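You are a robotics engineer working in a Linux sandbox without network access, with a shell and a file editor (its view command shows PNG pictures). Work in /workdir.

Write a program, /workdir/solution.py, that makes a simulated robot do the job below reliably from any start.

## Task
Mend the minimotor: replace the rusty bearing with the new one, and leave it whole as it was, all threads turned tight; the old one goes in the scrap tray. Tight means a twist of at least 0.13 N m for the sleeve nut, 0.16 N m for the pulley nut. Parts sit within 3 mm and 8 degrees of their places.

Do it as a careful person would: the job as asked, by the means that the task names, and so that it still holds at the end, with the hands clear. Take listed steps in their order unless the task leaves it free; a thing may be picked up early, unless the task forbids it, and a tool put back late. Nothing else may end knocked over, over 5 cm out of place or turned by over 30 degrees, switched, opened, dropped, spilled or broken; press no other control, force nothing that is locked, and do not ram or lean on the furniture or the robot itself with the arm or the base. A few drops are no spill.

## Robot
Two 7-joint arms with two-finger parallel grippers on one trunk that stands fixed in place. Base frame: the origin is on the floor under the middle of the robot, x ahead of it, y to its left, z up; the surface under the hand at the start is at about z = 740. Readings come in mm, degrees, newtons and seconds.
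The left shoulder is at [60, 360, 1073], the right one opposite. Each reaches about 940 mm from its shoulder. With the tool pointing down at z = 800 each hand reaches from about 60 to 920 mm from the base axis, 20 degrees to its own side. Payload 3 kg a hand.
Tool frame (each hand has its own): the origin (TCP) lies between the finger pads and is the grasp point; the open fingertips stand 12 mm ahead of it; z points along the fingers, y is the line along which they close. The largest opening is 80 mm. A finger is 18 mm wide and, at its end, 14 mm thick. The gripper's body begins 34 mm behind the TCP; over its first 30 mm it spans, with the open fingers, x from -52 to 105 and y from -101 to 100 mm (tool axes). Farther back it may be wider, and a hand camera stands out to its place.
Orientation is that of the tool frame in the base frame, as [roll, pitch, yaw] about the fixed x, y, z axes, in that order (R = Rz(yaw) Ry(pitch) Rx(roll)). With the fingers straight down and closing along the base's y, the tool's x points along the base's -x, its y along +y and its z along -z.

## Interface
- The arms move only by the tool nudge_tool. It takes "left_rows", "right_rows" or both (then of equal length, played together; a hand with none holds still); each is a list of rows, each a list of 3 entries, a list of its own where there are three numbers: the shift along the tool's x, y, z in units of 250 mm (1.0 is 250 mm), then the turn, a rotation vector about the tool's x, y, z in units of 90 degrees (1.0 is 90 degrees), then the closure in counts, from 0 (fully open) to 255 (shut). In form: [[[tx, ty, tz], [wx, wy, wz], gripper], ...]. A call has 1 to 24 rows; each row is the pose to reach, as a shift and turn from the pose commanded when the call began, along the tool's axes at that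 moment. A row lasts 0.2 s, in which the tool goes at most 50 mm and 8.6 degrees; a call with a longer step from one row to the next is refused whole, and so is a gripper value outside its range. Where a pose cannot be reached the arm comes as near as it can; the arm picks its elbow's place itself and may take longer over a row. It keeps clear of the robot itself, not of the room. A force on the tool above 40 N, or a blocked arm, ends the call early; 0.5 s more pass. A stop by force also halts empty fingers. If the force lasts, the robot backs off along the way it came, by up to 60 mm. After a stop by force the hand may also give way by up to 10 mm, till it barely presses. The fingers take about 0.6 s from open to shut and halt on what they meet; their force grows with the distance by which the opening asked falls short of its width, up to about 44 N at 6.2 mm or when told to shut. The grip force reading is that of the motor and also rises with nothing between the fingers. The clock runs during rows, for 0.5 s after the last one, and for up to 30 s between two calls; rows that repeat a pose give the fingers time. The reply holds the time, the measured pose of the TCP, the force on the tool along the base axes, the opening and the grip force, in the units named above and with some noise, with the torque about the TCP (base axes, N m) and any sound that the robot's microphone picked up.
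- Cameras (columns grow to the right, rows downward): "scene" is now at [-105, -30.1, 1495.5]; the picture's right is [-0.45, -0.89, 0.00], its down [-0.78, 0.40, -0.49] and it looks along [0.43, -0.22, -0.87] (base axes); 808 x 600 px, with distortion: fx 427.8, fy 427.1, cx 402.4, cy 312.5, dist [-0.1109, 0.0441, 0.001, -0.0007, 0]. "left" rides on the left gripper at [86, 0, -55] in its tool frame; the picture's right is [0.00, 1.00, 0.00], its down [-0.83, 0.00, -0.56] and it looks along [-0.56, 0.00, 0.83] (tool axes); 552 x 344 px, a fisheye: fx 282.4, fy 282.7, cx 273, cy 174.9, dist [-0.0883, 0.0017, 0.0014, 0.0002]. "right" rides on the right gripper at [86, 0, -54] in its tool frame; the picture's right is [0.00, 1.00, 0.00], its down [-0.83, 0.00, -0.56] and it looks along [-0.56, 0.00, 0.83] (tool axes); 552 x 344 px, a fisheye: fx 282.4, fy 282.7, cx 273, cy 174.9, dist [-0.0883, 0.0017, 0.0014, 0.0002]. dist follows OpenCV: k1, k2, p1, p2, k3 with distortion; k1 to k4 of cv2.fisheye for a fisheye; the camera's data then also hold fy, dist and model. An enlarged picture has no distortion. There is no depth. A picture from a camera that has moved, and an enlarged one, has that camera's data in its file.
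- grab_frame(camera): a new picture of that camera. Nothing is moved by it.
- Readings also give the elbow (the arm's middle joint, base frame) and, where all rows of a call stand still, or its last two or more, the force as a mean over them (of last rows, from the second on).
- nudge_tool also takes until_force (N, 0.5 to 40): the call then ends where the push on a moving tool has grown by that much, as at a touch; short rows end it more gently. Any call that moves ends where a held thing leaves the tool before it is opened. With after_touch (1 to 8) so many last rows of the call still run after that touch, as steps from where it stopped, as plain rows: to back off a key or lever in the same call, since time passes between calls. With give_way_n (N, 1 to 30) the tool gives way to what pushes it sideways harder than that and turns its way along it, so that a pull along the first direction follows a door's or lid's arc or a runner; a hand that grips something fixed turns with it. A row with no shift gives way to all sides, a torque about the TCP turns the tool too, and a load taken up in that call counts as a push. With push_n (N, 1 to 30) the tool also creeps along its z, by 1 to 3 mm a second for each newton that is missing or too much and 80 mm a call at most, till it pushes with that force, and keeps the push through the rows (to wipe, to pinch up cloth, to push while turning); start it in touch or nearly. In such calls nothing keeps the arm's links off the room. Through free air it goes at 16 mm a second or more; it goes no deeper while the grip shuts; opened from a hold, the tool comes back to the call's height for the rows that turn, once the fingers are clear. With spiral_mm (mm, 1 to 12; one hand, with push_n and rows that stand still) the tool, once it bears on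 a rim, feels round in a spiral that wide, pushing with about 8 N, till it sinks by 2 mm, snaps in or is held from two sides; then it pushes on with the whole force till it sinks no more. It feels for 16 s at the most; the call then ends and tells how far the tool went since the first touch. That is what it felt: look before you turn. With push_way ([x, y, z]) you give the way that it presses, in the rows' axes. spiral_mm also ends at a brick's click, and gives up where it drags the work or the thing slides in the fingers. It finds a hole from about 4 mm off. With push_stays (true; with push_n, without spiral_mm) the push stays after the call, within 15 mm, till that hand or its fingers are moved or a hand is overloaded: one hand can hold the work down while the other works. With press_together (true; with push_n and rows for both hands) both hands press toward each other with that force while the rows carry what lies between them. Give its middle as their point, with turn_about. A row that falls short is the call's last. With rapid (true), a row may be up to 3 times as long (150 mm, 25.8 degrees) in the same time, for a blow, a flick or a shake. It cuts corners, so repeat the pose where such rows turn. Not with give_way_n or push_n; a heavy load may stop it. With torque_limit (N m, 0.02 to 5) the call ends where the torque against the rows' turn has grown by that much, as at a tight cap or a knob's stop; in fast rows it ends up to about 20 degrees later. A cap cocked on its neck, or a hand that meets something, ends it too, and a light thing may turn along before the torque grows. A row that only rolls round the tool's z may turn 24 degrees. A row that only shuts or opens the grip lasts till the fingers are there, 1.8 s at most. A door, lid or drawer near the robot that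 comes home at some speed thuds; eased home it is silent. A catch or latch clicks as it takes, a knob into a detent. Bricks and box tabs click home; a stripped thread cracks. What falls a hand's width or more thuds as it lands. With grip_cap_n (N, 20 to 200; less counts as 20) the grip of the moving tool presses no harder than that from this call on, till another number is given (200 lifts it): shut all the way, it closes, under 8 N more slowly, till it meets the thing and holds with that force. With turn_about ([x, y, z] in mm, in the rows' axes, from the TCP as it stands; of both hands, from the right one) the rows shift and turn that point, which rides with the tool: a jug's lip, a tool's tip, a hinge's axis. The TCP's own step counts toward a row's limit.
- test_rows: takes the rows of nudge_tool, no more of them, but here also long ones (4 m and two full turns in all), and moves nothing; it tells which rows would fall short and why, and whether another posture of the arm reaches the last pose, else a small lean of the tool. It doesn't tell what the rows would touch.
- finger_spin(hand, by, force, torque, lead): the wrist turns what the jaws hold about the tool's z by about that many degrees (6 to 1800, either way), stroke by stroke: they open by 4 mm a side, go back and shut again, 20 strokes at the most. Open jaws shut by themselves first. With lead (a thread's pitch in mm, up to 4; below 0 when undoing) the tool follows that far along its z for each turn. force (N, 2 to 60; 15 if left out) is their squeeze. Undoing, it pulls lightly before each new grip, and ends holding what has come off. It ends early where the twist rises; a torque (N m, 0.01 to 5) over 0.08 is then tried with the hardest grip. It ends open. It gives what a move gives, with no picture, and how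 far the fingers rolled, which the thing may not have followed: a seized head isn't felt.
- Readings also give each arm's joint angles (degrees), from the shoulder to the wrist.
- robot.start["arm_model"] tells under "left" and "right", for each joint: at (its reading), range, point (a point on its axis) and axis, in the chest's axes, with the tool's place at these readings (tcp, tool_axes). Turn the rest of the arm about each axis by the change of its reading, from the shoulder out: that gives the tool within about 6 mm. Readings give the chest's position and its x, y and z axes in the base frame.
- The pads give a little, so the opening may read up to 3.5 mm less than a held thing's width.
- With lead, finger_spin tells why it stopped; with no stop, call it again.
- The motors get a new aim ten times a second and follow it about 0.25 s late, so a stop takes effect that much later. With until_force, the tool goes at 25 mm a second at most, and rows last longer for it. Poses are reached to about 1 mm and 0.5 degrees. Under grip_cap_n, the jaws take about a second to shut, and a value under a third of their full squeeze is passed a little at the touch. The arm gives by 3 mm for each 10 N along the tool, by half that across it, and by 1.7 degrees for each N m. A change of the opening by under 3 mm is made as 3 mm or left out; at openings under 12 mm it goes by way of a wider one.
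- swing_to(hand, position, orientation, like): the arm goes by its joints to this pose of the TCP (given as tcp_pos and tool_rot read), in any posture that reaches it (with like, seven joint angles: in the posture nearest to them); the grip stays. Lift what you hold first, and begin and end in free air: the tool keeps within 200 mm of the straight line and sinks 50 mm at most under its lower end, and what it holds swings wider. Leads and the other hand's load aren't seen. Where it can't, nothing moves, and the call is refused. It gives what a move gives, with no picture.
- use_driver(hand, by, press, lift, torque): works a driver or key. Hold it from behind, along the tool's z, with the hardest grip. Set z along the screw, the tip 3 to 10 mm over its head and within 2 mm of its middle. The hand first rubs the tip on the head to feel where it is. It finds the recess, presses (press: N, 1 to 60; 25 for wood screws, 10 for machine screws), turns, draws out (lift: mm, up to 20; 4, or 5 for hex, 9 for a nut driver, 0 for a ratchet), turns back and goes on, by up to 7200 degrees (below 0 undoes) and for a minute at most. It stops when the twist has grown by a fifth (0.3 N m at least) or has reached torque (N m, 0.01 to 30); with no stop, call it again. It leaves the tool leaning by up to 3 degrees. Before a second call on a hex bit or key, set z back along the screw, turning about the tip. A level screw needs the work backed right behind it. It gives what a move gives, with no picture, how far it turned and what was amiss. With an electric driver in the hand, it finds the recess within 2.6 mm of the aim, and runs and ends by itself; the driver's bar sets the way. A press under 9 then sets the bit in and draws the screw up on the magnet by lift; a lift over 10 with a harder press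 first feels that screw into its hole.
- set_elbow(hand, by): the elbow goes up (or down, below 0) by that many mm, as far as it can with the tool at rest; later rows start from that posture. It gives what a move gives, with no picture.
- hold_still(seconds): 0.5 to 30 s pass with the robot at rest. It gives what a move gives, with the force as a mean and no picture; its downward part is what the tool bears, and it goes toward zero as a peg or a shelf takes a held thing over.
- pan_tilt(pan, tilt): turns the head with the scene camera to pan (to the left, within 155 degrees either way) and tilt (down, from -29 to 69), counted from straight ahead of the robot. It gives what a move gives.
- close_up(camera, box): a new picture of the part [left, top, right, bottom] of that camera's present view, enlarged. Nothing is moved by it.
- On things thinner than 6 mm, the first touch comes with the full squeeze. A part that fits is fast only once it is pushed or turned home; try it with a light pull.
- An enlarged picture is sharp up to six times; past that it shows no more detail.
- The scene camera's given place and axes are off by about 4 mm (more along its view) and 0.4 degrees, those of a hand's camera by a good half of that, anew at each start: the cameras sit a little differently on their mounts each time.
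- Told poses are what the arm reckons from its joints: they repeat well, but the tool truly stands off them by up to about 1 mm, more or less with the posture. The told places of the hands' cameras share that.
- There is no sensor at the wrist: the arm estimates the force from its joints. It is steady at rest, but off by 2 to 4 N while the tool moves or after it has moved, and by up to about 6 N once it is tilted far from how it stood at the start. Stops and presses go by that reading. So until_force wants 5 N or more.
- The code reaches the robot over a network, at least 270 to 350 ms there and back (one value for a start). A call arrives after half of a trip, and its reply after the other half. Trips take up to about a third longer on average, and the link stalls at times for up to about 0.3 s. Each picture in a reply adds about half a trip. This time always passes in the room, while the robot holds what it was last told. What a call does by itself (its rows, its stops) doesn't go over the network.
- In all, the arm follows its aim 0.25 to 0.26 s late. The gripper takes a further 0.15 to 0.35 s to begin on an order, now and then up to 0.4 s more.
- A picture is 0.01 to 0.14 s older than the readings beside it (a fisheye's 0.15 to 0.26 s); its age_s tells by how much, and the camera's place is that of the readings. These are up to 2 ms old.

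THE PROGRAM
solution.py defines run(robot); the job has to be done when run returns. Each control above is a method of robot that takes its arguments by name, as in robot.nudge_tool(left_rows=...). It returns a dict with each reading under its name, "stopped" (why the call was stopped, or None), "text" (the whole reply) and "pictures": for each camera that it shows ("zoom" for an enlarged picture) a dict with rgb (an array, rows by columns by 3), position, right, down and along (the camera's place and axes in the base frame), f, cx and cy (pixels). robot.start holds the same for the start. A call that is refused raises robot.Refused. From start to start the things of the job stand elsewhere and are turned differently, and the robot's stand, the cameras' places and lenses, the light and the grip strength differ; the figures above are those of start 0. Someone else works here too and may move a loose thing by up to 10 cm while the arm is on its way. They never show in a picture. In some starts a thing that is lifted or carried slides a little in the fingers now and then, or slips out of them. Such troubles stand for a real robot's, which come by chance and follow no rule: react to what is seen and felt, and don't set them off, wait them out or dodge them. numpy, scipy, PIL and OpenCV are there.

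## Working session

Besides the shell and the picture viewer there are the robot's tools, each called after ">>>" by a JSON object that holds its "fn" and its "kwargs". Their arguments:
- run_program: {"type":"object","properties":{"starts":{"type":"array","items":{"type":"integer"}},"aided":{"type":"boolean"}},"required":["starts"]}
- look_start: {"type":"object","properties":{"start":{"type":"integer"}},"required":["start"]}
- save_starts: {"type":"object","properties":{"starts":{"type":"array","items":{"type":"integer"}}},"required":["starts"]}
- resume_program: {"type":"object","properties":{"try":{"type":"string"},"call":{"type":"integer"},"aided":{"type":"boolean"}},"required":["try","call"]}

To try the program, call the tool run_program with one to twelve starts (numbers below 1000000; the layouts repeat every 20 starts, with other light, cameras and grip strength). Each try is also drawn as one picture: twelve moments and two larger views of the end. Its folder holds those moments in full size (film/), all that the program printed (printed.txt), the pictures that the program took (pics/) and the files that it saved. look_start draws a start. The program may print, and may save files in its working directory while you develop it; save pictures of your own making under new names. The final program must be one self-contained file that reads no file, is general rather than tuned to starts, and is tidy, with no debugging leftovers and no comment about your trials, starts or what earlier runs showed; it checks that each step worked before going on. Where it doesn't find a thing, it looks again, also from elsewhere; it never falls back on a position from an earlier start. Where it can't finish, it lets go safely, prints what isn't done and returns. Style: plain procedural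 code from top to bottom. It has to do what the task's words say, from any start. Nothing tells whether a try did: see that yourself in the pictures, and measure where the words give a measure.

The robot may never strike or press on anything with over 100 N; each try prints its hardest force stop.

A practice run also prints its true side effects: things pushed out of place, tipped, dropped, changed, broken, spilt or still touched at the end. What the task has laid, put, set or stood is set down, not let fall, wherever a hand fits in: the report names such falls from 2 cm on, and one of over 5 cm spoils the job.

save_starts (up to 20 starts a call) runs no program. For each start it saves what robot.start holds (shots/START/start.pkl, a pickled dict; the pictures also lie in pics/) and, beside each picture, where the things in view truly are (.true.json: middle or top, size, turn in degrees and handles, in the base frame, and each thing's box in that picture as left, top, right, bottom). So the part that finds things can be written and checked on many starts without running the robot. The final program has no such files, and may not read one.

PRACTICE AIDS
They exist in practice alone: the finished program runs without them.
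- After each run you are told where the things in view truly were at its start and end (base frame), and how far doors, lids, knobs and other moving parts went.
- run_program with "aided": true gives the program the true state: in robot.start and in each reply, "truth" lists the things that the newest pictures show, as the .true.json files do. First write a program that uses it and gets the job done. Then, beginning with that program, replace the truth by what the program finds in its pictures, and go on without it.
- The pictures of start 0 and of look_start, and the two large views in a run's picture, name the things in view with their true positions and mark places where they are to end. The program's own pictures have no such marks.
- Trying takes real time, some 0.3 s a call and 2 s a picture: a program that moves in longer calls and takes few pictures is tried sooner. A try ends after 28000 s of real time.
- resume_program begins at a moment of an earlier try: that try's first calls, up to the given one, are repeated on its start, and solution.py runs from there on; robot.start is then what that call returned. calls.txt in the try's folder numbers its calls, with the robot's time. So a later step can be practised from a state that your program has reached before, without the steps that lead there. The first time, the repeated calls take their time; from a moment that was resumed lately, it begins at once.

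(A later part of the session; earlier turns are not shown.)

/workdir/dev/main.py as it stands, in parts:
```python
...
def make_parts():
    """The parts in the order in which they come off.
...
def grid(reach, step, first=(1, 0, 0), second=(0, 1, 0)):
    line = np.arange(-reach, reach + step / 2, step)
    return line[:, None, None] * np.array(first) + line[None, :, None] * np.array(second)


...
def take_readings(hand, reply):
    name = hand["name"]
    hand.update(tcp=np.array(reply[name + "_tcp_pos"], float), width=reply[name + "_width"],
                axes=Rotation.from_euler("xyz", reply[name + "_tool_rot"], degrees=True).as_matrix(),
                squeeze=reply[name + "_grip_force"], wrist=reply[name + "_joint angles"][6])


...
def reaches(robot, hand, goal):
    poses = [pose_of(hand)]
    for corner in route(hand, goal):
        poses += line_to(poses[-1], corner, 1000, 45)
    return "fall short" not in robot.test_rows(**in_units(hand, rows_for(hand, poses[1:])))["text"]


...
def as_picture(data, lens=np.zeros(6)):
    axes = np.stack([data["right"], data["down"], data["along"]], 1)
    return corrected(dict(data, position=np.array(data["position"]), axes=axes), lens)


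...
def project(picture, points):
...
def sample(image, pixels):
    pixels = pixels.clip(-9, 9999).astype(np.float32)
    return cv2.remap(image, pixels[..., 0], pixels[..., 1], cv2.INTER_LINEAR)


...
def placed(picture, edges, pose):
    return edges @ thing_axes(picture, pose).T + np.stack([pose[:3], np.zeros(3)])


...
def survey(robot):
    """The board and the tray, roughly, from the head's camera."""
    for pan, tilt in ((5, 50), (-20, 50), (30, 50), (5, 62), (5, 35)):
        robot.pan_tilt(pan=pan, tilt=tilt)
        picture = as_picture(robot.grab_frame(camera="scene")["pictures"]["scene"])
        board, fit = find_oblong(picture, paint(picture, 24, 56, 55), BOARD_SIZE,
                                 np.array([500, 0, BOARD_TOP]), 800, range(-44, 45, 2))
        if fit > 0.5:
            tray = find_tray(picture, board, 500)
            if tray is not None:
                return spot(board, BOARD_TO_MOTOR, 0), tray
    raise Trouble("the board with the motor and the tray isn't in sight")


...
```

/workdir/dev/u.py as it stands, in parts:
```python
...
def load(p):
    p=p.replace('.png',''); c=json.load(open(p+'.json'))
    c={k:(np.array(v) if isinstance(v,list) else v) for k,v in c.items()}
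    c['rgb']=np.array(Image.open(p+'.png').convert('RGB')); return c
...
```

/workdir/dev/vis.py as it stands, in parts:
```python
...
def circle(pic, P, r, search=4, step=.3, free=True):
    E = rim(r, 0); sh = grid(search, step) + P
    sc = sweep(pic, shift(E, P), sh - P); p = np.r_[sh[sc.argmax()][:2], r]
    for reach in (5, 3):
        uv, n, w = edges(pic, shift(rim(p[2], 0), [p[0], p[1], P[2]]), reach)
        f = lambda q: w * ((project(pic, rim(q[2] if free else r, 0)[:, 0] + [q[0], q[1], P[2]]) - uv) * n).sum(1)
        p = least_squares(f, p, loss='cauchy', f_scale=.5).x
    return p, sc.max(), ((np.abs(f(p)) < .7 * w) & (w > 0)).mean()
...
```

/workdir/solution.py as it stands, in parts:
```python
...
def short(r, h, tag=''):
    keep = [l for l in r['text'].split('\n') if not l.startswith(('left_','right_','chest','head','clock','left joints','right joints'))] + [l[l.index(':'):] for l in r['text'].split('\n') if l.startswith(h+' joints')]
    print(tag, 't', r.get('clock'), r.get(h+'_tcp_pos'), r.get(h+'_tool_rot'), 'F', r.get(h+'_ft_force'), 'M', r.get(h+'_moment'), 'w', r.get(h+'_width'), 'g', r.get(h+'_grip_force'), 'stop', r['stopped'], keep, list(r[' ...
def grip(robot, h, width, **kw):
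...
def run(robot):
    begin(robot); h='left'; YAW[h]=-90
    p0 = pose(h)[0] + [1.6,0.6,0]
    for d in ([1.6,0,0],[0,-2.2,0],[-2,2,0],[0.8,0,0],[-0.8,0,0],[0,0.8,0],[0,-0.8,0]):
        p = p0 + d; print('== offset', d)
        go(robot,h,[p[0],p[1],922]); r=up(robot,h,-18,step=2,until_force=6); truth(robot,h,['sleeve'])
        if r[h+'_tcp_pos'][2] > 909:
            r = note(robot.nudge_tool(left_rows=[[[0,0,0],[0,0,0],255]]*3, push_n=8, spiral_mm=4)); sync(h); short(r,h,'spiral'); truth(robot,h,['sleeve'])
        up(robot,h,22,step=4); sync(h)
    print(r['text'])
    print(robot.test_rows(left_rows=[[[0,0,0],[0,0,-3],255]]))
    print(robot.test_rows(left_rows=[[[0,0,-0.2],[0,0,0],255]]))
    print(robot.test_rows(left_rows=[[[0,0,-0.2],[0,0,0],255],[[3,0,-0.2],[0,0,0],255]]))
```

```bash
cd /workdir; sed -n 520,980p dev/main.py
```

```text
                            at_height(near, BOARD_TOP + 0.7 * TRAY_RIM), reach, range(-90, 90, 5))
    return at_height(tray, BOARD_TOP) if fit > 0.35 else None


def calibrate(robot, hand, rough):
    """Look at the whole motor from all sides: that gives its pose and how the camera sits."""
    edges = np.concatenate([vent_rims(112), rim(13.8, 181.5), rim(9.8, 144, 0, STUD_RADIUS),
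                            rim(9.8, 144, 0, -STUD_RADIUS)])
    pictures, seen = [], []
    for aside, height, wrist in ((0, 290, 20), (0, 230, 85), (0, 230, 20), (0, 230, -45), (0, 230, -110),
                                 (0, 230, -175), (70, 240, -100), (-70, 240, -60), (0, 290, -60)):
        yaw = azimuth(hand, rough) + hand["side"] * wrist
        travel(robot, hand, np.r_[rough[:3] + turned(yaw) @ [0, aside, height], yaw, 0])
        picture = look(robot, hand, raised(rough, 140), 80 if seen else 110)
        shifts = np.array([grid(8 if seen else 30, 0.7) + [0, 0, z] for z in (-3, 0, 3)])
        pose, met = match(picture, edges, rough, shifts, (5, 5, 5, 5, 0.01), (0,) if seen else (-3, 0, 3))
        if met > 0.3:
            pictures.append(picture)
            seen.append(project(picture, placed(picture, edges, pose)[::8, 0]))
            rough = np.r_[pose[:2], BOARD_TOP, pose[3], 0] if len(seen) == 1 else rough
    if len(seen) < 5:
        raise Trouble(f"the {hand['name']} camera doesn't make out the motor")

    def views(values):
        return [(corrected(p, values[:6]), placed(p, edges, values[6:])) for p in pictures]

    def misses(values):
        off = [(project(p, e[::8, 0]) - pixels).ravel() / 3 for (p, e), pixels in zip(views(values), seen)]
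        return np.concatenate(off + [(values - expected) / spread])

    expected, spread = np.r_[np.zeros(6), rough], np.array([3, 3, 3, 0.3, 0.3, 0.3, 50, 50, 0.3, 10, 0.01])
    values, met = adjust(views, least_squares(misses, expected).x, expected, spread)
    if met < 0.3:
        raise Trouble(f"the {hand['name']} camera's views of the motor don't agree")
    hand["lens"], hand["motor"] = values[:6], values[6:]


def on_motor(job, part):
    return np.linalg.norm(part["at"][:2] - job["board"][:2]) < 60


def middle_and_size(part, pose):
    radius, height = np.max(part["shape"], 0)
    return raised(pose, height / 2), np.hypot(radius, height / 2) + 10


def blueness(picture, pose):
    ring = placed(picture, rim(14, 12), pose)[None, :, 0]
    return np.mean(sample(paint(picture, 195, 255, 80), project(picture, ring)) > 0.5)


def sight(robot, hand, part, guess):
    """The pose of a part that stands near a guessed pose, or None."""
    picture = look(robot, hand, *middle_and_size(part, guess))
    keyed = "holes" in part
    pose, met = match(picture, outline(picture, part, guess), guess, grid(6, 0.4), KEYED if keyed else LEVEL,
                      range(-6, 7, 2) if keyed else (0,))
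    if met < 0.35 or (part["shape"] is BEARING and (blueness(picture, pose) > 0.5) != ("blue" in part)):
        return None
    if "marked" in part:
        mark = mark_angle(picture, pose)
        pose[3] = guess[3] if mark is None else mark
    return pose


def measure_grip(robot, hand, part):
    """Where the held part truly sits in the fingers, and its pose."""
    for _ in range(2):
        guess = held_pose(hand)
        picture = look(robot, hand, *middle_and_size(part, guess))
        ahead = np.cross(hand["axes"][:, 1], [0, 0, 1])
        pose, met = match(picture, outline(picture, part, guess), guess, grid(8, 0.4, ahead, (0, 0, 1)),
                          (5, 5, 5, 3 if "holes" in part else 0.01, 3), tips=range(-12, 13, 4))
        if met > 0.3:
            mark = mark_angle(picture, pose) if "marked" in part else None
            note_grip(hand, pose if mark is None else np.r_[pose[:3], mark, pose[4]])
            return
        play(robot, hand, still(hand, 2))
    raise Trouble(f"the {part['name']} isn't to be made out in the fingers")


def note_grip(hand, pose):
    hand["grip"] = np.r_[(pose[:3] - hand["tcp"]) @ hand["axes"], pose[3:] - pose_of(hand)[3:]]


def held_pose(hand):
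    return np.r_[hand["tcp"] + hand["axes"] @ hand["grip"][:3], pose_of(hand)[3:] + hand["grip"][3:]]


def pose_for(hand, place, yaw=None):
    """The hand's pose that brings the held part upright to a place; at a given yaw, its turn is free."""
    pose = np.r_[0, 0, 0, place[3:] - hand["grip"][3:]]
    pose[3] = pose_of(hand)[3] + wrapped(pose[3] - pose_of(hand)[3]) if yaw is None else yaw
    pose[:3] = place[:3] - tool_axes(pose) @ hand["grip"][:3]
    return pose


def search(robot, job, part):
    """Look down from several places for a part that isn't where it was thought to be."""
    hand, board = job[part["hand"]], job["board"]
    places = [spot(board, 0, y * hand["side"]) for y in (170, 260, 80, 0)]
    for place in ([] if part["at"] is None else [part["at"]]) + places:
        travel(robot, hand, np.r_[place[0] + 20, place[1], TRAVEL, 0, 34])
        picture = look_wide(robot, hand)
        guess = np.r_[place[:2], BOARD_TOP, board[3], 0]
        shifts = grid(200, 1.5).reshape(-1, 3)
        edges = outline(picture, dict(part, holes=[]), guess)
        scores = edge_scores(picture, placed(picture, edges[::len(edges) // 80 + 1], guess), shifts, 1.2)
        for _ in range(4):
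            best = shifts[scores.argmax()]
            scores[np.linalg.norm(shifts - best, axis=1) < 15] = 0
            found = sight(robot, hand, part, guess + np.r_[best, 0, 0])
            if found is not None:
                return found
    raise Trouble(f"the {part['name']} isn't to be found")


def sight_motor(robot, hand, shield_on):
    """Measure the motor's pose anew, for it has a little play between its blocks."""
    if shield_on:
        edges = vent_rims(112)
    else:
        studs = [rim(r, z, 0, s * STUD_RADIUS) for s in (1, -1) for r, z in ((1.5, STUD_TOP), (2.5, STUD_TOP - 1))]
        edges = np.concatenate(studs + [rim(r, 120) for r in (11.5, 16.5, 20)])
    picture = look(robot, hand, raised(hand["motor"], 115), 65)
    pose, met = match(picture, edges, hand["motor"], grid(3, 0.3), (5, 5, 0.05, 5, 0.01), range(-6, 7))
    if met > 0.25:
        hand["motor"] = pose
    return met > 0.25


def sight_pin(robot, hand, size, guess, reach):
    picture = look(robot, hand, raised(guess, size[1] / 2), 20)
    pose, met = match(picture, outline(picture, pin(*size), guess), guess, grid(reach, 0.3), LEVEL)
    return at_height(pose, guess[2]) if met > 0.25 else guess


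# ---------------------------------------------------------------- taking and putting

def grip_pose(robot, job, part):
    """The hand's pose for gripping a part where it stands."""
    hand, at = job[part["hand"]], part["at"]
    keyed = "holes" in part or "marked" in part
    yaw = part["yaw"] + (at[3] if keyed else hand["motor"][3])
    poses = [np.r_[at[:2], at[2] + part["hold"], y, part["lean"]] for y in yaws_near(yaw)]
    return poses[0] if on_motor(job, part) else clear_pose(robot, job, part, poses)


def go_over(robot, job, part):
    """Bring the open hand over a part, looking for it as need be; returns the pose for gripping it."""
    hand = job[part["hand"]]
    set_jaws(robot, hand, part["opening"])
    for _ in range(4):
        if part["at"] is None:
            part["at"] = search(robot, job, part)
        pose = grip_pose(robot, job, part)
        travel(robot, hand, raised(pose, 35))
        found = sight(robot, hand, part, part["at"])
        if found is not None:
            shift = found[:2] - part["at"][:2]
            part["at"] = at_height(found, part["at"][2])
            return pose + np.r_[shift, 0, 0, 0]
        part["at"] = search(robot, job, part)
    raise Trouble(f"the {part['name']} isn't where it is seen from afar")


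def lower_onto(robot, hand, pose):
    """Bring the open fingers down round a part; tells whether they got there."""
    move(robot, hand, raised(pose, 20), 10)
    slide(robot, hand, pose, 4, until_force=8)
    return hand["tcp"][2] < pose[2] + 1.5


def shut_on(robot, hand, part):
    set_jaws(robot, hand, 0)
    if not grips(hand, part):
        raise Dropped(f"the fingers missed the {part['name']}")
    hand["holds"] = part
    note_grip(hand, np.r_[hand["tcp"][:2], part["at"][2:]])


def take(robot, job, part):
    """Grip a part, unscrewing it if it is on its thread, and lift it clear."""
    hand = job[part["hand"]]
    pose = go_over(robot, job, part)
    if not lower_onto(robot, hand, pose):
        raise Dropped(f"the fingers met something at the {part['name']}")
    if "pitch" in part and on_motor(job, part):
        unscrew(robot, job, part)
    else:
        shut_on(robot, hand, part)
        if slide(robot, hand, raised(pose_of(hand), 6), 2, until_force=30):
            raise Trouble(f"the {part['name']} is stuck")
    clear = BOARD_TOP + part["mouth"] if on_motor(job, part) else part["at"][2] + 12
    if slide(robot, hand, raised(pose_of(hand), max(2, clear + 2 - held_pose(hand)[2])), 5, until_force=15):
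        raise Trouble(f"the {part['name']} jams on its way up")


def seat(robot, hand, place, mouth, yaw):
    """Lower the held part onto its peg, stud or shaft, feeling round where it catches; tells if it is down."""
    move(robot, hand, pose_for(hand, at_height(place, mouth + 4), yaw), 10)
    goal = pose_for(hand, raised(place, -4), yaw)
    slide(robot, hand, goal, 3, until_force=6)
    for _ in range(2):
        if held_pose(hand)[2] > place[2] + 2.2:
            play(robot, hand, still(hand, 3), push_n=8, spiral_mm=3, push_way=(-hand["axes"][2]).tolist())
    return held_pose(hand)[2] <= place[2] + 2.2


def put(robot, job, part, place, mouth, refine, yaw=None):
    """Bring the held part over a place, measure it and the place, and lower it till it sits."""
    hand = job[part["hand"]]
    for _ in range(4):
        travel(robot, hand, pose_for(hand, at_height(place, mouth + 16), yaw))
        measure_grip(robot, hand, part)
        place = refine(place)
        if seat(robot, hand, place, mouth, yaw):
            part["at"] = np.r_[held_pose(hand)[:2], place[2], held_pose(hand)[3], 0]
            return
        slide(robot, hand, raised(pose_of(hand), mouth + 5 - held_pose(hand)[2]), 5, until_force=15)
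    raise Trouble(f"the {part['name']} doesn't go into its place")


def let_go(robot, hand, part):
    set_jaws(robot, hand, part["opening"])
    move(robot, hand, raised(pose_of(hand), 35), 12)


def check_place(robot, job, part):
    """See that a part stands where it was put."""
    found = sight(robot, job[part["hand"]], part, part["at"])
    if found is None or np.linalg.norm(found[:2] - part["at"][:2]) > 2.5:
        raise Dropped(f"the {part['name']} doesn't stand where it was put")
    part["at"] = at_height(found, part["at"][2])


def handle(robot, job, part, deliver):
    """Take a part and deliver it; if it gets away, find it and begin again."""
    hand = job[part["hand"]]
    for _ in range(6):
        try:
            take(robot, job, part)
            deliver(robot, job, part)
            return
        except Dropped as trouble:
            print(f"{trouble}; trying again")
            set_jaws(robot, hand, part["opening"])
            move(robot, hand, at_height(pose_of(hand), max(TRAVEL, hand["tcp"][2])), 15)
    raise Trouble(f"the {part['name']} got away again and again")


# ---------------------------------------------------------------- threads

def roll(robot, hand, moves, pitch=0.0, step=24, **options):
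    """Turn the wrist by (angle, opening) moves; above 0 undoes, and shut jaws follow the pitch."""
    rows, angle, rise, jaws = [], 0.0, 0.0, hand["opening"]
    for by, opening in moves:
        count = int(np.ceil(abs(by) / step))
        for change in [0] * (opening != jaws) + [by / max(count, 1)] * count:
            angle += change
            rise += change * pitch / 360 * (opening == 0)
            rows.append((np.array([0, 0, -rise]), np.array([0, 0, -angle]), opening))
        jaws = opening
    return play(robot, hand, rows, **options)["stopped"]


def strokes(robot, hand, part, count, way):
    """So many strokes, each with a turn back of the open hand; way 1 undoes, -1 does up."""
    stroke = [(way * part["stroke"], 0), (-way * part["stroke"], part["opening"])]
    in_a_call = 24 // (part["stroke"] // 12 + 2)
    for done in range(0, count, in_a_call):
        if roll(robot, hand, stroke * min(in_a_call, count - done), part["pitch"]):
            raise Trouble(f"the hand was stopped while turning the {part['name']}")


def strokes_for(part, length):
    return int(length / part["pitch"] * 360 / part["stroke"])


def unscrew(robot, job, part):
    """Turn a nut off its thread; ends holding it, a little lifted."""
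    hand = job[part["hand"]]
    top = hand["motor"][2] + part["home"][2] + part["thread"]
    count = strokes_for(part, max(0, top - part["at"][2])) + 1
    if part["at"][2] < top - 0.5:
        roll(robot, hand, [(-part["stroke"], part["opening"])])
        strokes(robot, hand, part, count, 1)
        roll(robot, hand, [(part["stroke"], part["opening"])])
    part["at"] = at_height(part["at"], top)
    for _ in range(8):
        pose = np.r_[part["at"][:2], top + part["hold"], pose_of(hand)[3], 0]
        move(robot, hand, pose, 3)
        shut_on(robot, hand, part)
        if not slide(robot, hand, raised(pose, 7), 1.5, until_force=6):
            return
        set_jaws(robot, hand, part["opening"])
        move(robot, hand, pose, 3)
        roll(robot, hand, [(-part["stroke"], part["opening"])])
        strokes(robot, hand, part, 360 // part["stroke"] + 1, 1)
        roll(robot, hand, [(part["stroke"], part["opening"])])
    raise Trouble(f"the {part['name']} doesn't come off its thread")


def screw_on(robot, job, part):
    """Run a nut that is held on its thread's start down, and turn it till the twist has risen."""
    hand = job[part["hand"]]
    hand["holds"] = None
    start, foot = pose_of(hand), hand["motor"][2] + part["home"][2]
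    strokes(robot, hand, part, 1, -1)
    move(robot, hand, np.r_[part["at"][:2], part["at"][2] + part["hold"] - 0.5, start[3], 0], 3)
    strokes(robot, hand, part, strokes_for(part, part["thread"]) - 2, -1)
    part["at"] = at_height(part["at"], foot)
    pose = np.r_[part["at"][:2], foot + part["hold"], start[3], 0]
    for _ in range(8):
        move(robot, hand, pose, 3)
        set_jaws(robot, hand, 0)
        tight = roll(robot, hand, [(25 - part["stroke"], 0)], part["pitch"], 10, torque_limit=0.2)
        if tight:
            roll(robot, hand, [(-25, 0)], 0, 5)
        roll(robot, hand, [(start[3] - pose_of(hand)[3], part["opening"])])
        if tight:
            return
    raise Trouble(f"the {part['name']} doesn't get tight")


# ---------------------------------------------------------------- where parts go

def park(robot, job, part):
    """Stand a part at its place on the board."""
    hand, place = job[part["hand"]], spot(job["board"], *part["park"])
    peg = part.get("peg")
    put(robot, job, part, place, place[2] + (peg[1] if peg else 0),
        lambda guess: sight_pin(robot, hand, peg, guess, 4) if peg else guess, pose_of(hand)[3])
    let_go(robot, hand, part)
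    check_place(robot, job, part)


def scrap(robot, job, part):
    """Set the rusty bearing down in the tray, the hand standing so that it misses the rim."""
    hand = job[part["hand"]]
    for _ in range(5):
        tray = job["tray"]
        places = [(spot(tray, 0, 0, TRAY_FLOOR) + np.r_[turned(yaw) @ [out, 0, 0], 0, 0], yaw)
                  for out in (0, 12) for yaw in yaws_near(part["yaw"])]
        pose = clear_pose(robot, job, part, [pose_for(hand, place, yaw) for place, yaw in places])
        travel(robot, hand, raised(pose, 60))
        seen = find_tray(look_wide(robot, hand), tray, 220)
        job["tray"] = survey(robot)[1] if seen is None else seen
        if seen is not None and np.linalg.norm(seen[:2] - tray[:2]) < 4 and abs(wrapped(seen[3] - tray[3], 180)) < 11:
            break
    else:
        raise Trouble("the tray isn't to be made out")
    place = np.r_[held_pose(hand)[:2], tray[2] + TRAY_FLOOR, 0, 0]
    put(robot, job, part, place, place[2], lambda guess: guess, pose[3])
    let_go(robot, hand, part)
    check_place(robot, job, part)


def press_home(robot, hand):
    """Push the bearing along the shaft till it snaps in; the arm gives by 0.3 mm for each newton."""
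    start, height = pose_of(hand), hand["tcp"][2]
    for depth in (9, 10.5, 12):
        way = [raised(start, -d) for d in np.r_[np.linspace(0, depth, 9), [depth] * 4, np.linspace(depth, 0.5, 5)]]
        reply = play(robot, hand, rows_for(hand, way))
        if "snap" in reply["text"] or "click" in reply["text"]:
            return
    raise Trouble("the new bearing doesn't snap home")


def fit(robot, job, part):
    """Put a part back in its place on the motor, and make it fast if it is a nut or the bearing."""
    hand, (x, y, z) = job[part["hand"]], part["home"]
    z += part.get("thread", 0)
    on_stud, shield_on = y != 0, z > 110

    def refine(guess):
        if shield_on:
            sight_motor(robot, hand, True)
        place = spot(hand["motor"], x, y, z)
        if on_stud:
            return at_height(sight_pin(robot, hand, (2.5, 16), spot(hand["motor"], x, y, 112), 1.5), place[2])
        return place

    keyed = "holes" in part or "marked" in part
    yaw = None if keyed else part["yaw"] + hand["motor"][3]
    place = spot(hand["motor"], x, y, z)
    travel(robot, hand, pose_for(hand, at_height(place, place[2] - z + (STUD_TOP if on_stud else SHAFT_TOP) + 16), yaw))
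    measure_grip(robot, hand, part)
    put(robot, job, part, refine(place), hand["motor"][2] + part["mouth"], lambda guess: guess, yaw)
    if "pitch" in part:
        screw_on(robot, job, part)
    if "blue" in part:
        press_home(robot, hand)
    let_go(robot, hand, part)
    check_place(robot, job, part)


# ---------------------------------------------------------------- the job

def get_ready(robot, job):
    for name in ("right", "left"):
        stand_by(robot, job[name])
    rough, job["tray"] = survey(robot)
    calibrate(robot, job["right"], rough)
    stand_by(robot, job["right"])
    calibrate(robot, job["left"], at_height(job["right"]["motor"], BOARD_TOP))
    job["board"] = job["left"]["motor"].copy()
    for part in job["parts"].values():
        part["at"] = None if "blue" in part else spot(job[part["hand"]]["motor"], *part["home"])


def look_inside(robot, job, name):
    """Change hands and measure the open motor from above."""
    hand = job[name]
    stand_by(robot, job["left" if name == "right" else "right"])
    travel(robot, hand, np.r_[hand["motor"][:2], TRAVEL - 20, 60 * hand["side"], LEAN])
    if not sight_motor(robot, hand, False):
        raise Trouble("the bearing and the studs aren't to be made out")


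def plan(robot, job):
    """The job as (what, how) steps."""
    parts = job["parts"]
    outer = [part for part in parts.values() if "park" in part]
    steps = [("find the motor", lambda: get_ready(robot, job))]
    steps += [(f"take off the {p['name']}", lambda p=p: handle(robot, job, p, park)) for p in outer]
    steps += [("look at the rusty bearing", lambda: look_inside(robot, job, "right")),
              ("scrap the rusty bearing", lambda: handle(robot, job, parts["rusty bearing"], scrap)),
              ("press on the new bearing", lambda: handle(robot, job, parts["new bearing"], fit)),
              ("look at the new bearing", lambda: look_inside(robot, job, "left"))]
    steps += [(f"put back the {p['name']}", lambda p=p: handle(robot, job, p, fit)) for p in reversed(outer)]
    return steps


def withdraw(robot, job):
    """Lower whatever is still held till it rests, let go, and take the hands away."""
    for hand in (job["left"], job["right"]):
        try:
            if hand["holds"]:
                part, hand["holds"] = hand["holds"], None
                slide(robot, hand, raised(pose_of(hand), BOARD_TOP - held_pose(hand)[2]), 4, until_force=6)
                set_jaws(robot, hand, part["opening"])
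            elif hand["opening"] == 0:
                set_jaws(robot, hand, min(80, hand["width"] + 10))
            stand_by(robot, hand)
        except (Trouble, robot.Refused) as trouble:
            print(f"The {hand['name']} hand stays where it is: {trouble}")


def run(robot):
    job = dict(parts=make_parts(), left=make_hand(robot, "left", 1), right=make_hand(robot, "right", -1))
    steps = plan(robot, job)
    for done, (what, step) in enumerate(steps):
        try:
            step()
        except (Trouble, robot.Refused) as trouble:
            print(f"Stopped: {trouble}. Not done: {', '.join(what for what, _ in steps[done:])}.")
            break
    else:
        print("The minimotor has its new bearing and is whole again.")
    withdraw(robot, job)
```

View /workdir/start0/pics/000_scene.png

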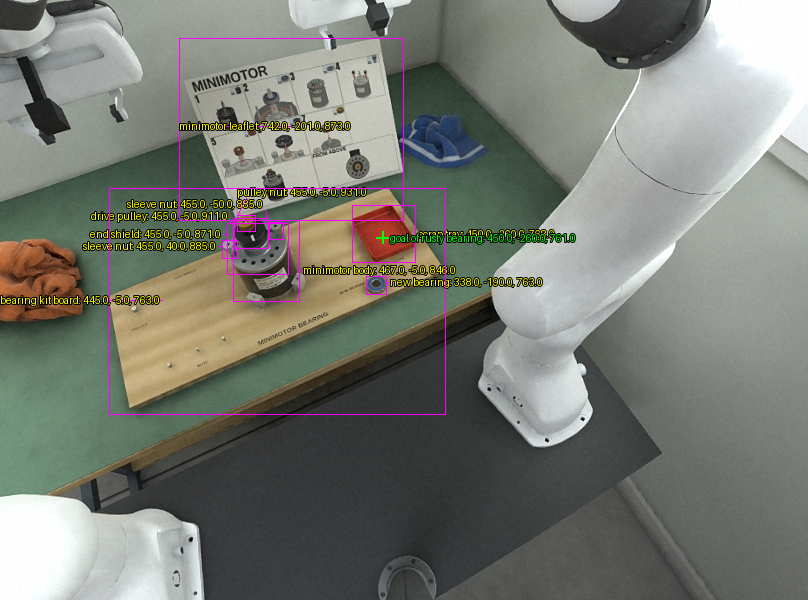

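```bash
cd /workdir; cat /tmp/t.py; ls runs | tail -20; ls runs/020_start0; head -30 runs/020_start0/calls.txt; cat dev/mont.py; cat dev/log.sh
```

```text
import sys,pickle,json,time; sys.path.insert(0,'/workdir/dev')
from main import *
np.set_printoptions(precision=1, suppress=True, linewidth=200)
for i in range(20):
    s=pickle.load(open(f'shots/{i}/start.pkl','rb')); T={}
    for c in ['scene','left','right']:
        for x in json.load(open(f'shots/{i}/pics/000_{c}.true.json'))['things']: T.setdefault(x['name'],x)
    p=as_picture(s['pictures']['scene']); t=time.time()
    b,f=find_oblong(p,paint(p,24,56,55),BOARD_SIZE,np.array([500,0,BOARD_TOP]),800,range(-44,45,2))
    tr,g=find_oblong(p,paint(p,-16,14,110),TRAY_SIZE,at_height(b,BOARD_TOP+15),500,range(-90,90,5))
    print(i,spot(b,10,0)[:2]-T['end shield']['centre'][:2],b[3],round(f,2),'|',tr[:2]-T['rebuild scrap']['top'][:2],wrapped(tr[3]-T['rebuild scrap']['yaw']-90,180),round(g,2),round(time.time()-t,1))
007_start0
008_start0
009_start0
009_start1
009_start2
009_start3
010_start0
011_start0
011_start1
011_start4
011_start6
012_start0
013_start0
014_start0
015_start0
016_start0
017_start0
018_start0
019_start0
020_start0
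calls.txt
film
film.png
log.txt
pics
printed.txt
solution.py
1 1.7 s nudge_tool
2 2.0 s close_up
3 4.0 s nudge_tool
4 5.7 s nudge_tool
5 6.0 s close_up
6 7.3 s nudge_tool
7 8.3 s nudge_tool
8 8.6 s close_up
9 10.0 s nudge_tool
10 10.4 s close_up
11 11.7 s nudge_tool
12 13.1 s nudge_tool
13 13.4 s close_up
14 14.8 s nudge_tool
15 15.1 s close_up
16 16.5 s nudge_tool
17 18.4 s nudge_tool
18 18.8 s close_up
19 20.2 s nudge_tool
20 20.6 s close_up
21 21.9 s nudge_tool
22 23.6 s nudge_tool
23 26.0 s nudge_tool
24 27.0 s nudge_tool
25 28.8 s nudge_tool
26 29.1 s close_up
27 30.9 s nudge_tool
28 31.2 s close_up
29 33.3 s nudge_tool
30 33.7 s close_up
import sys,glob,math
from PIL import Image, ImageDraw
# usage: mont.py out cols size files...
out,cols,size=sys.argv[1],int(sys.argv[2]),int(sys.argv[3]); fs=sys.argv[4:]
ims=[Image.open(f).convert('RGB') for f in fs]
ims=[i.resize((size,int(i.height*size/i.width)),Image.LANCZOS) for i in ims]
h=max(i.height for i in ims); rows=math.ceil(len(ims)/cols)
W=Image.new('RGB',(cols*size,rows*h))
for j,(im,f) in enumerate(zip(ims,fs)):
    ImageDraw.Draw(im).text((3,3),f.split('/')[-1],fill=(255,255,0)); W.paste(im,((j%cols)*size,(j//cols)*h))
W.save(out)
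cat runs/$1/log.txt | sed 's/the commanded pose now.*\[/[/; s/stops so far[^]]*\]//; s/the force on the tool changed by as much as was asked/touch/' | cut -c1-${2:-400}
```

```bash
cd /workdir; python3 dev/mont.py view/a.png 5 400 $(for i in $(seq 0 19); do ls shots/$i/pics/*scene.png; done) 2>&1 | tail -3; ls shots/0 shots/0/pics
```

```text
shots/0:
pics
start.pkl

shots/0/pics:
000_left.json
000_left.png
000_left.true.json
000_right.json
000_right.png
000_right.true.json
000_scene.json
000_scene.png
000_scene.true.json
```

View /workdir/view/a.png

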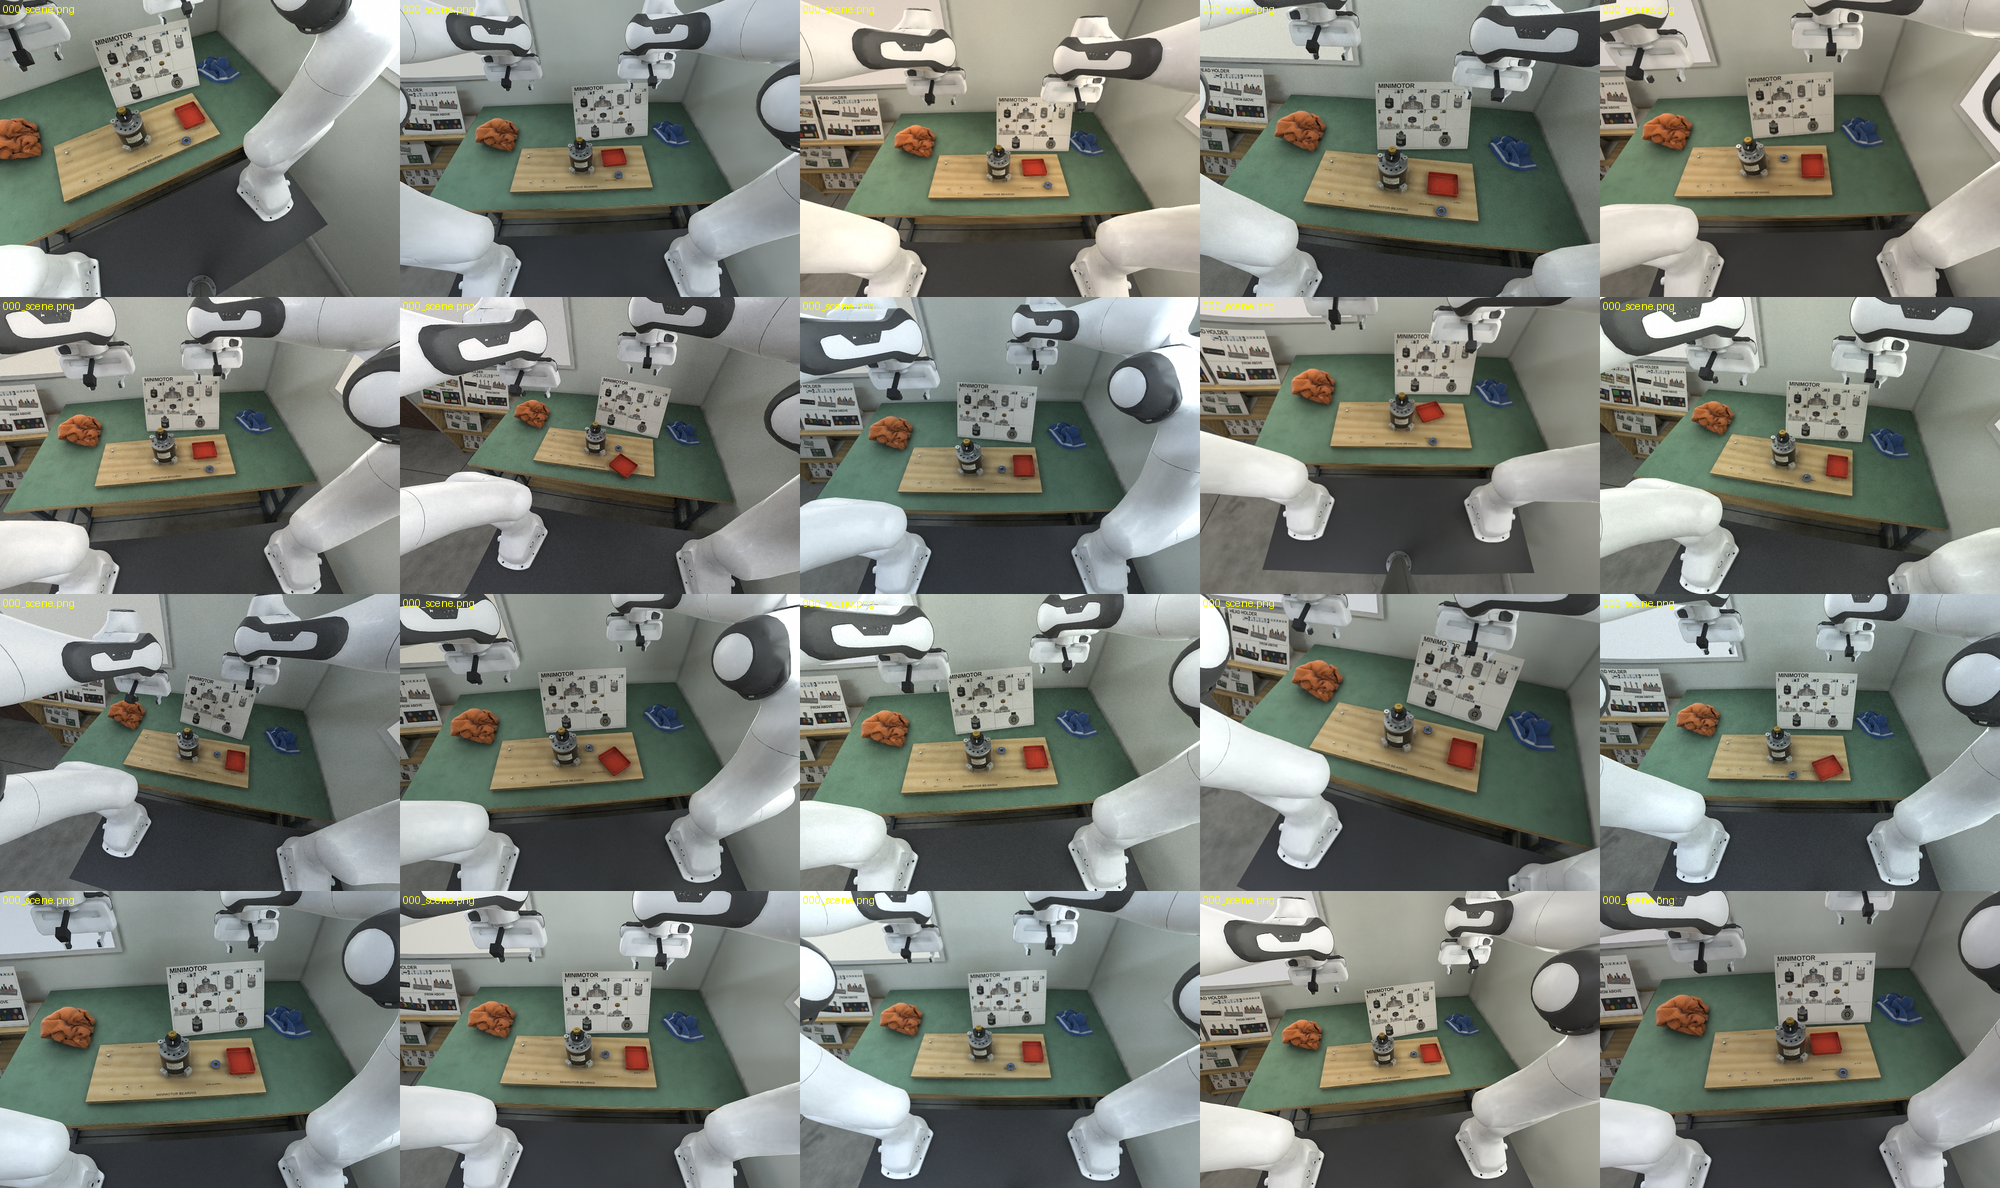

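```bash
cd /workdir; cat > /tmp/t2.py <<'E'
import sys,pickle,json,time; sys.path.insert(0,'/workdir/dev')
from main import *
np.set_printoptions(precision=1, suppress=True, linewidth=200)
for i in range(20):
    s=pickle.load(open(f'shots/{i}/start.pkl','rb')); T={}
    for c in ['scene','left','right']:
        for x in json.load(open(f'shots/{i}/pics/000_{c}.true.json'))['things']: T.setdefault(x['name'],x)
    p=as_picture(s['pictures']['scene'])
    m=np.array(T['end shield']['centre']); 
    hsv=cv2.cvtColor(cv2.blur(p['rgb'],(3,3)),cv2.COLOR_RGB2HSV)
    def st(pts):
        v=sample(hsv,project(p,pts)).reshape(-1,3).astype(float); v[:,0]*=2
        return np.percentile(v,[5,50,95],axis=0).T.ravel()
    a=np.r_[m[:2]+[-10,200],757]+grid(100,5); b=np.r_[m[:2]+[220,250],740]+grid(40,5)
    print(i,st(a),st(b))
E
python3 /tmp/t2.py
```

```text
0 [ 40.  40.  42.  85.  92. 103. 156. 180. 197.] [130. 132. 134.  50.  54.  57. 113. 116. 122.]
1 [ 40.  42.  42.  74.  83.  93. 140. 161. 177.] [140.  142.  144.   55.   58.   61.  102.  108.  114.6]
2 [ 36.  36.  36. 104. 111. 120. 175. 200. 219.] [100.  102.  104.   54.   56.   57.6 121.  125.  133. ]
3 [ 40.  42.  42.  82.  90. 100. 143. 165. 183.] [130.  134.  138.   50.   54.   58.6 103.  109.  116. ]
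4 [ 36.  36.  38.  99. 105. 114. 172. 192. 206.] [106. 108. 110.  50.  51.  53. 118. 123. 129.]
5 [ 36.  38.  40.  85.  92. 102. 166. 186. 202.] [126. 128. 132.  46.  49.  52. 118. 124. 129.]
6 [ 36.  38.  40.  83.  91. 101. 150. 174. 190.] [128.  132.  136.   47.   50.   54.6 108.  113.  118. ]
7 [ 42.  44.  46.  68.  76.  86. 143. 163. 178.] [148. 150. 152.  59.  63.  65. 110. 115. 120.]
8 [ 38.  38.  40.  92.  99. 108. 157. 180. 196.] [118.  120.  122.   46.   48.   51.6 112.  116.  122. ]
9 [ 40.  42.  44.  84.  92. 101. 164. 184. 202.] [126.  130.  134.   52.   55.   58.  119.4 123.  131. ]
10 [ 38.  40.  42.  72.  81.  91. 138. 155. 171.] [142. 146. 148.  54.  58.  62.  99. 103. 111.]
11 [ 38.  40.  42.  82.  90. 100. 136. 157. 174.] [136. 138. 140.  52.  55.  58. 100. 105. 113.]
12 [ 40.  42.  44.  82.  90. 100. 157. 179. 198.] [132.  134.  138.   53.   57.   60.6 115.  121.  127. ]
13 [ 40.  40.  42.  79.  86.  97. 155. 179. 197.] [136. 138. 140.  52.  54.  58. 115. 120. 126.]
14 [ 44.  44.  48.  71.  79.  90. 153. 173. 190.] [142.8 146.  148.   59.   62.   66.  112.  119.  127. ]
15 [ 42.  42.  44.  72.  80.  90. 147. 166. 182.] [146.  146.  148.   57.   60.   63.  108.  113.  119.6]
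16 [ 40.  40.  42.  78.  86.  97. 151. 172. 189.] [138. 140. 142.  54.  56.  58. 111. 117. 124.]
17 [ 42.  44.  44.  68.  76.  86. 160. 180. 199.] [144. 146. 148.  57.  60.  63. 117. 123. 129.]
18 [ 38.  38.  40.  93. 101. 110. 158. 183. 201.] [118. 120. 120.  47.  49.  51. 112. 118. 124.]
19 [ 38.  38.  40.  85.  92. 102. 142. 163. 178.] [132. 134. 136.  48.  51.  54. 102. 106. 112.]
```

```bash
cd /workdir; sed -i 's/((saturation > 55) \& (value > 35))/((saturation > 30) \& (value > 35))/; s/paint(picture, 24, 56, 55)/paint(picture, 24, 64, 40)/; s/if fit > 0.5:/if fit > 0.4:/' dev/main.py; sed -i 's/paint(p,24,56,55)/paint(p,24,64,40)/; s/-90,180/,180/' /tmp/t.py; python3 /tmp/t.py
cat > dev/hooks.py <<'E'


# ================================================================ DEV HOOKS
import sys as _sys, pickle as _pickle, base64 as _b64, time as _time, traceback as _tb, re as _re, os as _os
np.set_printoptions(precision=2, suppress=True, linewidth=220)
_D = dict(n=0, clock=0.0, pic=0, depth=0, truth=None)
_logf = open("log.txt", "w")


def _log(*a):
    print(f"{_D['n']:4d} {_D['clock']:6.1f} " + "  " * _D["depth"] + " ".join(str(x) for x in a), file=_logf, flush=True)


class _Robot:
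    def __init__(self, robot):
        self._r = robot
        self.start, self.Refused = robot.start, robot.Refused

    def __getattr__(self, name):
        f = getattr(self._r, name)

        def call(**k):
            _D["n"] += 1
            try:
                r = f(**k)
            except self._r.Refused as e:
                _log("REFUSED", name, e)
                raise
            _D["clock"] = r.get("clock", _D["clock"]) or _D["clock"]
            if r.get("truth"):
                _D["truth"] = r["truth"]
            if name == "nudge_tool":
                h = "left" if "left_rows" in k else "right"
                opts = {a: (np.round(b, 2).tolist() if a == "push_way" else b) for a, b in k.items() if "rows" not in a}
                heard = _re.findall(r"heard[^\n]*", r["text"])
                _log(f". {h[0]} {len(k[h + '_rows'])}r", opts or "", r[h + "_tcp_pos"], r[h + "_tool_rot"], "F", r[h + "_ft_force"],
                     "M", r[h + "_moment"], "w", r[h + "_width"], "g", r[h + "_grip_force"], "j7", r[h + "_joint angles"][6],
                     ("STOP " + str(r["stopped"])[:200]) if r["stopped"] else "", heard or "")
                if "spiral_mm" in k or "short" in r["text"]:
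                    _log("   text:", " | ".join(l for l in r["text"].split("\n") if not _re.match(r"(left|right|chest|clock|head)[_ :]", l))[:500])
            elif name == "test_rows":
                _log(". test", r["text"][:160].replace("\n", " "))
            return r
        return call


def _short(x):
    if isinstance(x, dict):
        return x.get("name", "")
    if isinstance(x, np.ndarray):
        return str(x) if x.size < 13 else ""
    if isinstance(x, (list, tuple)):
        return "(" + ",".join(_short(y) for y in x) + ")" if len(x) < 4 else ""
    if isinstance(x, float):
        return f"{x:.2f}"
    if isinstance(x, (int, str, bool)) or x is None:
        return str(x)
    return ""


def _trace(name):
    if name not in globals():
        return
    f = globals()[name]

    def g(*a, **k):
        _log(">", name, *[s for s in map(_short, a) if s])
        _D["depth"] += 1
        try:
            r = f(*a, **k)
        except Exception as e:
            _D["depth"] -= 1
            _log("!", name, type(e).__name__, e)
            raise
        _D["depth"] -= 1
        if r is not None:
            _log("<", name, _short(r))
        return r
    globals()[name] = g


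for _n in ("survey calibrate sight measure_grip search sight_motor sight_pin go_over take seat put check_place handle unscrew "
           "screw_on park scrap press_home fit clear_pose look_inside withdraw find_tray recover tighten").split():
    _trace(_n)

_match0 = match


def match(picture, edges, guess, *a, **k):
    t = _time.process_time()
    pose, met = _match0(picture, edges, guess, *a, **k)
    _D["pic"] += 1
    who = _sys._getframe(1).f_code.co_name
    im = np.ascontiguousarray(picture["rgb"][..., ::-1]).copy()
    for u, v in project(picture, placed(picture, edges, pose)[:, 0]):
        if abs(u) < 5000 and abs(v) < 5000:
            cv2.circle(im, (int(u * 16), int(v * 16)), 16, (0, 255, 0), -1, cv2.LINE_AA, 4)
    cv2.putText(im, f"{who} {met:.2f}", (5, im.shape[0] - 8), 0, 0.7, (0, 255, 255), 2)
    cv2.imwrite(f"m{_D['pic']:03d}.jpg", im)
    keep = {a: b for a, b in picture.items() if a not in ("layers", "rgb")}
    keep["png"] = cv2.imencode(".jpg", picture["rgb"][..., ::-1], [cv2.IMWRITE_JPEG_QUALITY, 97])[1]
    _pickle.dump(dict(picture=keep, edges=edges, guess=guess, pose=pose, met=met, who=who), open(f"m{_D['pic']:03d}.pkl", "wb"))
    _log(f"match m{_D['pic']:03d} {who} met {met:.2f} pose", pose, "off", pose - guess, f"cpu {_time.process_time() - t:.1f}")
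    if _D["truth"]:
        near = [x for x in _D["truth"] if "centre" in x and np.linalg.norm(np.array(x["centre"][:2]) - pose[:2]) < 10]
        _log("   truth", [(x["name"], x["centre"], x.get("yaw")) for x in near])
    return pose, met


_find0 = find_oblong


def find_oblong(*a):
    r = _find0(*a)
    _log("oblong", _short(r))
    return r


_plan0 = plan


def plan(robot, job):
    first = 0
    if _RESUME:
        first, state, _D["n"] = _pickle.loads(_b64.b64decode(_RESUME))
        for name in ("left", "right"):
            state[name]["mount"]["rgb"] = np.zeros(state[name]["mount"]["rgb"], np.uint8)
            job[name].update(state[name])
        for name, at in state["at"].items():
            job["parts"][name].update(at)
        job.update(state["rest"])

    def wrap(i, what, step):
        def g():
            if _STOP is not None and i >= _STOP:
                raise SystemExit
            state = {n: dict(job[n], mount=dict(job[n]["mount"], rgb=job[n]["mount"]["rgb"].shape)) for n in ("left", "right")}
            fresh = make_parts()
            state["at"] = {n: {k: v for k, v in p.items() if k == "at" or k not in fresh[n]} for n, p in job["parts"].items()}
            state["rest"] = {k: v for k, v in job.items() if k not in ("left", "right", "parts")}
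            _pickle.dump((i, state, _D["n"]), open(f"state{i:02d}.pkl", "wb"))
            _log("=====", i, what)
            step()
            if i == 0:
                _log("lens", job["left"]["lens"], job["right"]["lens"], "motor", job["left"]["motor"], job["right"]["motor"])
        return what, g
    return [wrap(i, w, s) for i, (w, s) in enumerate(_plan0(robot, job))][first:]


_run0, _print0 = run, print


def print(*a, **k):
    if "file" not in k:
        _log("PRINT", *a)
    _print0(*a, **k)


_hand0 = make_hand


def run(robot):
    r = _Robot(robot)
    if _RESUME:
        state = _pickle.loads(_b64.b64decode(_RESUME))[1]
        globals()["make_hand"] = lambda robot, name, side: {}
    try:
        _run0(r)
    except SystemExit:
        _log("dev stop")
    except Exception:
        _log(_tb.format_exc())
        _print0(_tb.format_exc()[-800:])
    _log("END")
    _print0("calls", _D["n"], "clock", _D["clock"])
E
cat > dev/build.py <<'E'
# usage: build.py [RUN STEP] [stop=N] | final
import sys,base64,pickle
a=[x for x in sys.argv[1:] if '=' not in x]; kw=dict(x.split('=') for x in sys.argv[1:] if '=' in x)
src=open('/workdir/dev/main.py').read()
if a==['final']:
    open('/workdir/solution.py','w').write(src); sys.exit()
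res=None
if a:
    raw=open(f'/workdir/runs/{a[0]}/state{int(a[1]):02d}.pkl','rb').read(); res=base64.b64encode(raw).decode()
    print('resume at call',pickle.loads(raw)[2])
extra=open(kw['extra']).read() if 'extra' in kw else ''
open('/workdir/solution.py','w').write(src+f"\n_RESUME={res!r}\n_STOP={kw.get('stop')}\n"+open('/workdir/dev/hooks.py').read()+extra)
E
python3 dev/build.py stop=3; python3 -c "import ast;ast.parse(open('solution.py').read())"
```

```text
0 [ -2.5 -11.2] 0.0 0.82 | [ 4.  -7.2] 0.0 0.87 1.1
1 [-3.   4.8] 0.0 0.85 | [-1.5  7.2] 0.0 0.84 1.0
2 [-11.2  -3. ] 0.0 0.76 | [-2.2 -3. ] -2.0 0.86 1.0
3 [-10.8   4.2] 0.0 0.9 | [-8.2  5.2] 1.0 0.88 1.0
4 [  5.8 -21.5] 0.0 0.83 | [  1.8 -13. ] 0.0 0.89 1.0
5 [-11.8  -4. ] 0.0 0.85 | [-6.2 -1.5] -1.0 0.83 1.1
6 [ 4.8 -4.5] 0.0 0.78 | [ 9.2 -5.5] -2.0 0.82 1.0
7 [-19.  -12.8] 0.0 0.84 | [-12.5  -7.2] 0.0 0.91 1.0
8 [-10.8   5.2] 0.0 0.83 | [-7.8  3.8] -1.0 0.87 1.0
9 [-11.2  -5. ] 0.0 0.82 | [-4.8  0.5] 0.0 0.89 1.0
10 [-10.8  -5. ] 0.0 0.83 | [-5.8  0.5] 0.0 0.88 0.9
11 [-10.8  -4. ] 0.0 0.83 | [-0.2  1.5] -1.0 0.91 1.0
12 [5.8 4.8] 0.0 0.83 | [9.2 2.8] 0.0 0.88 1.0
13 [ 5.8 -5. ] 0.0 0.77 | [ 6.2 -4. ] 0.0 0.87 1.0
14 [-2.5  4.2] 0.0 0.81 | [-1.5  7.8] 1.0 0.93 1.0
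15 [-10.8   4.8] 0.0 0.81 | [-11.8   2.8] 0.0 0.9 1.0
16 [-10.8  12.5] 0.0 0.79 | [-1.2 13.5] 0.0 0.89 1.1
17 [-2.5 -4. ] 0.0 0.84 | [2.5 1.5] 0.0 0.9 1.0
18 [-3.   5.2] 0.0 0.81 | [2.  4.8] 0.0 0.88 1.1
19 [-2.5 -3. ] 0.0 0.77 | [ 3.5 -7. ] -1.0 0.8 1.1
```

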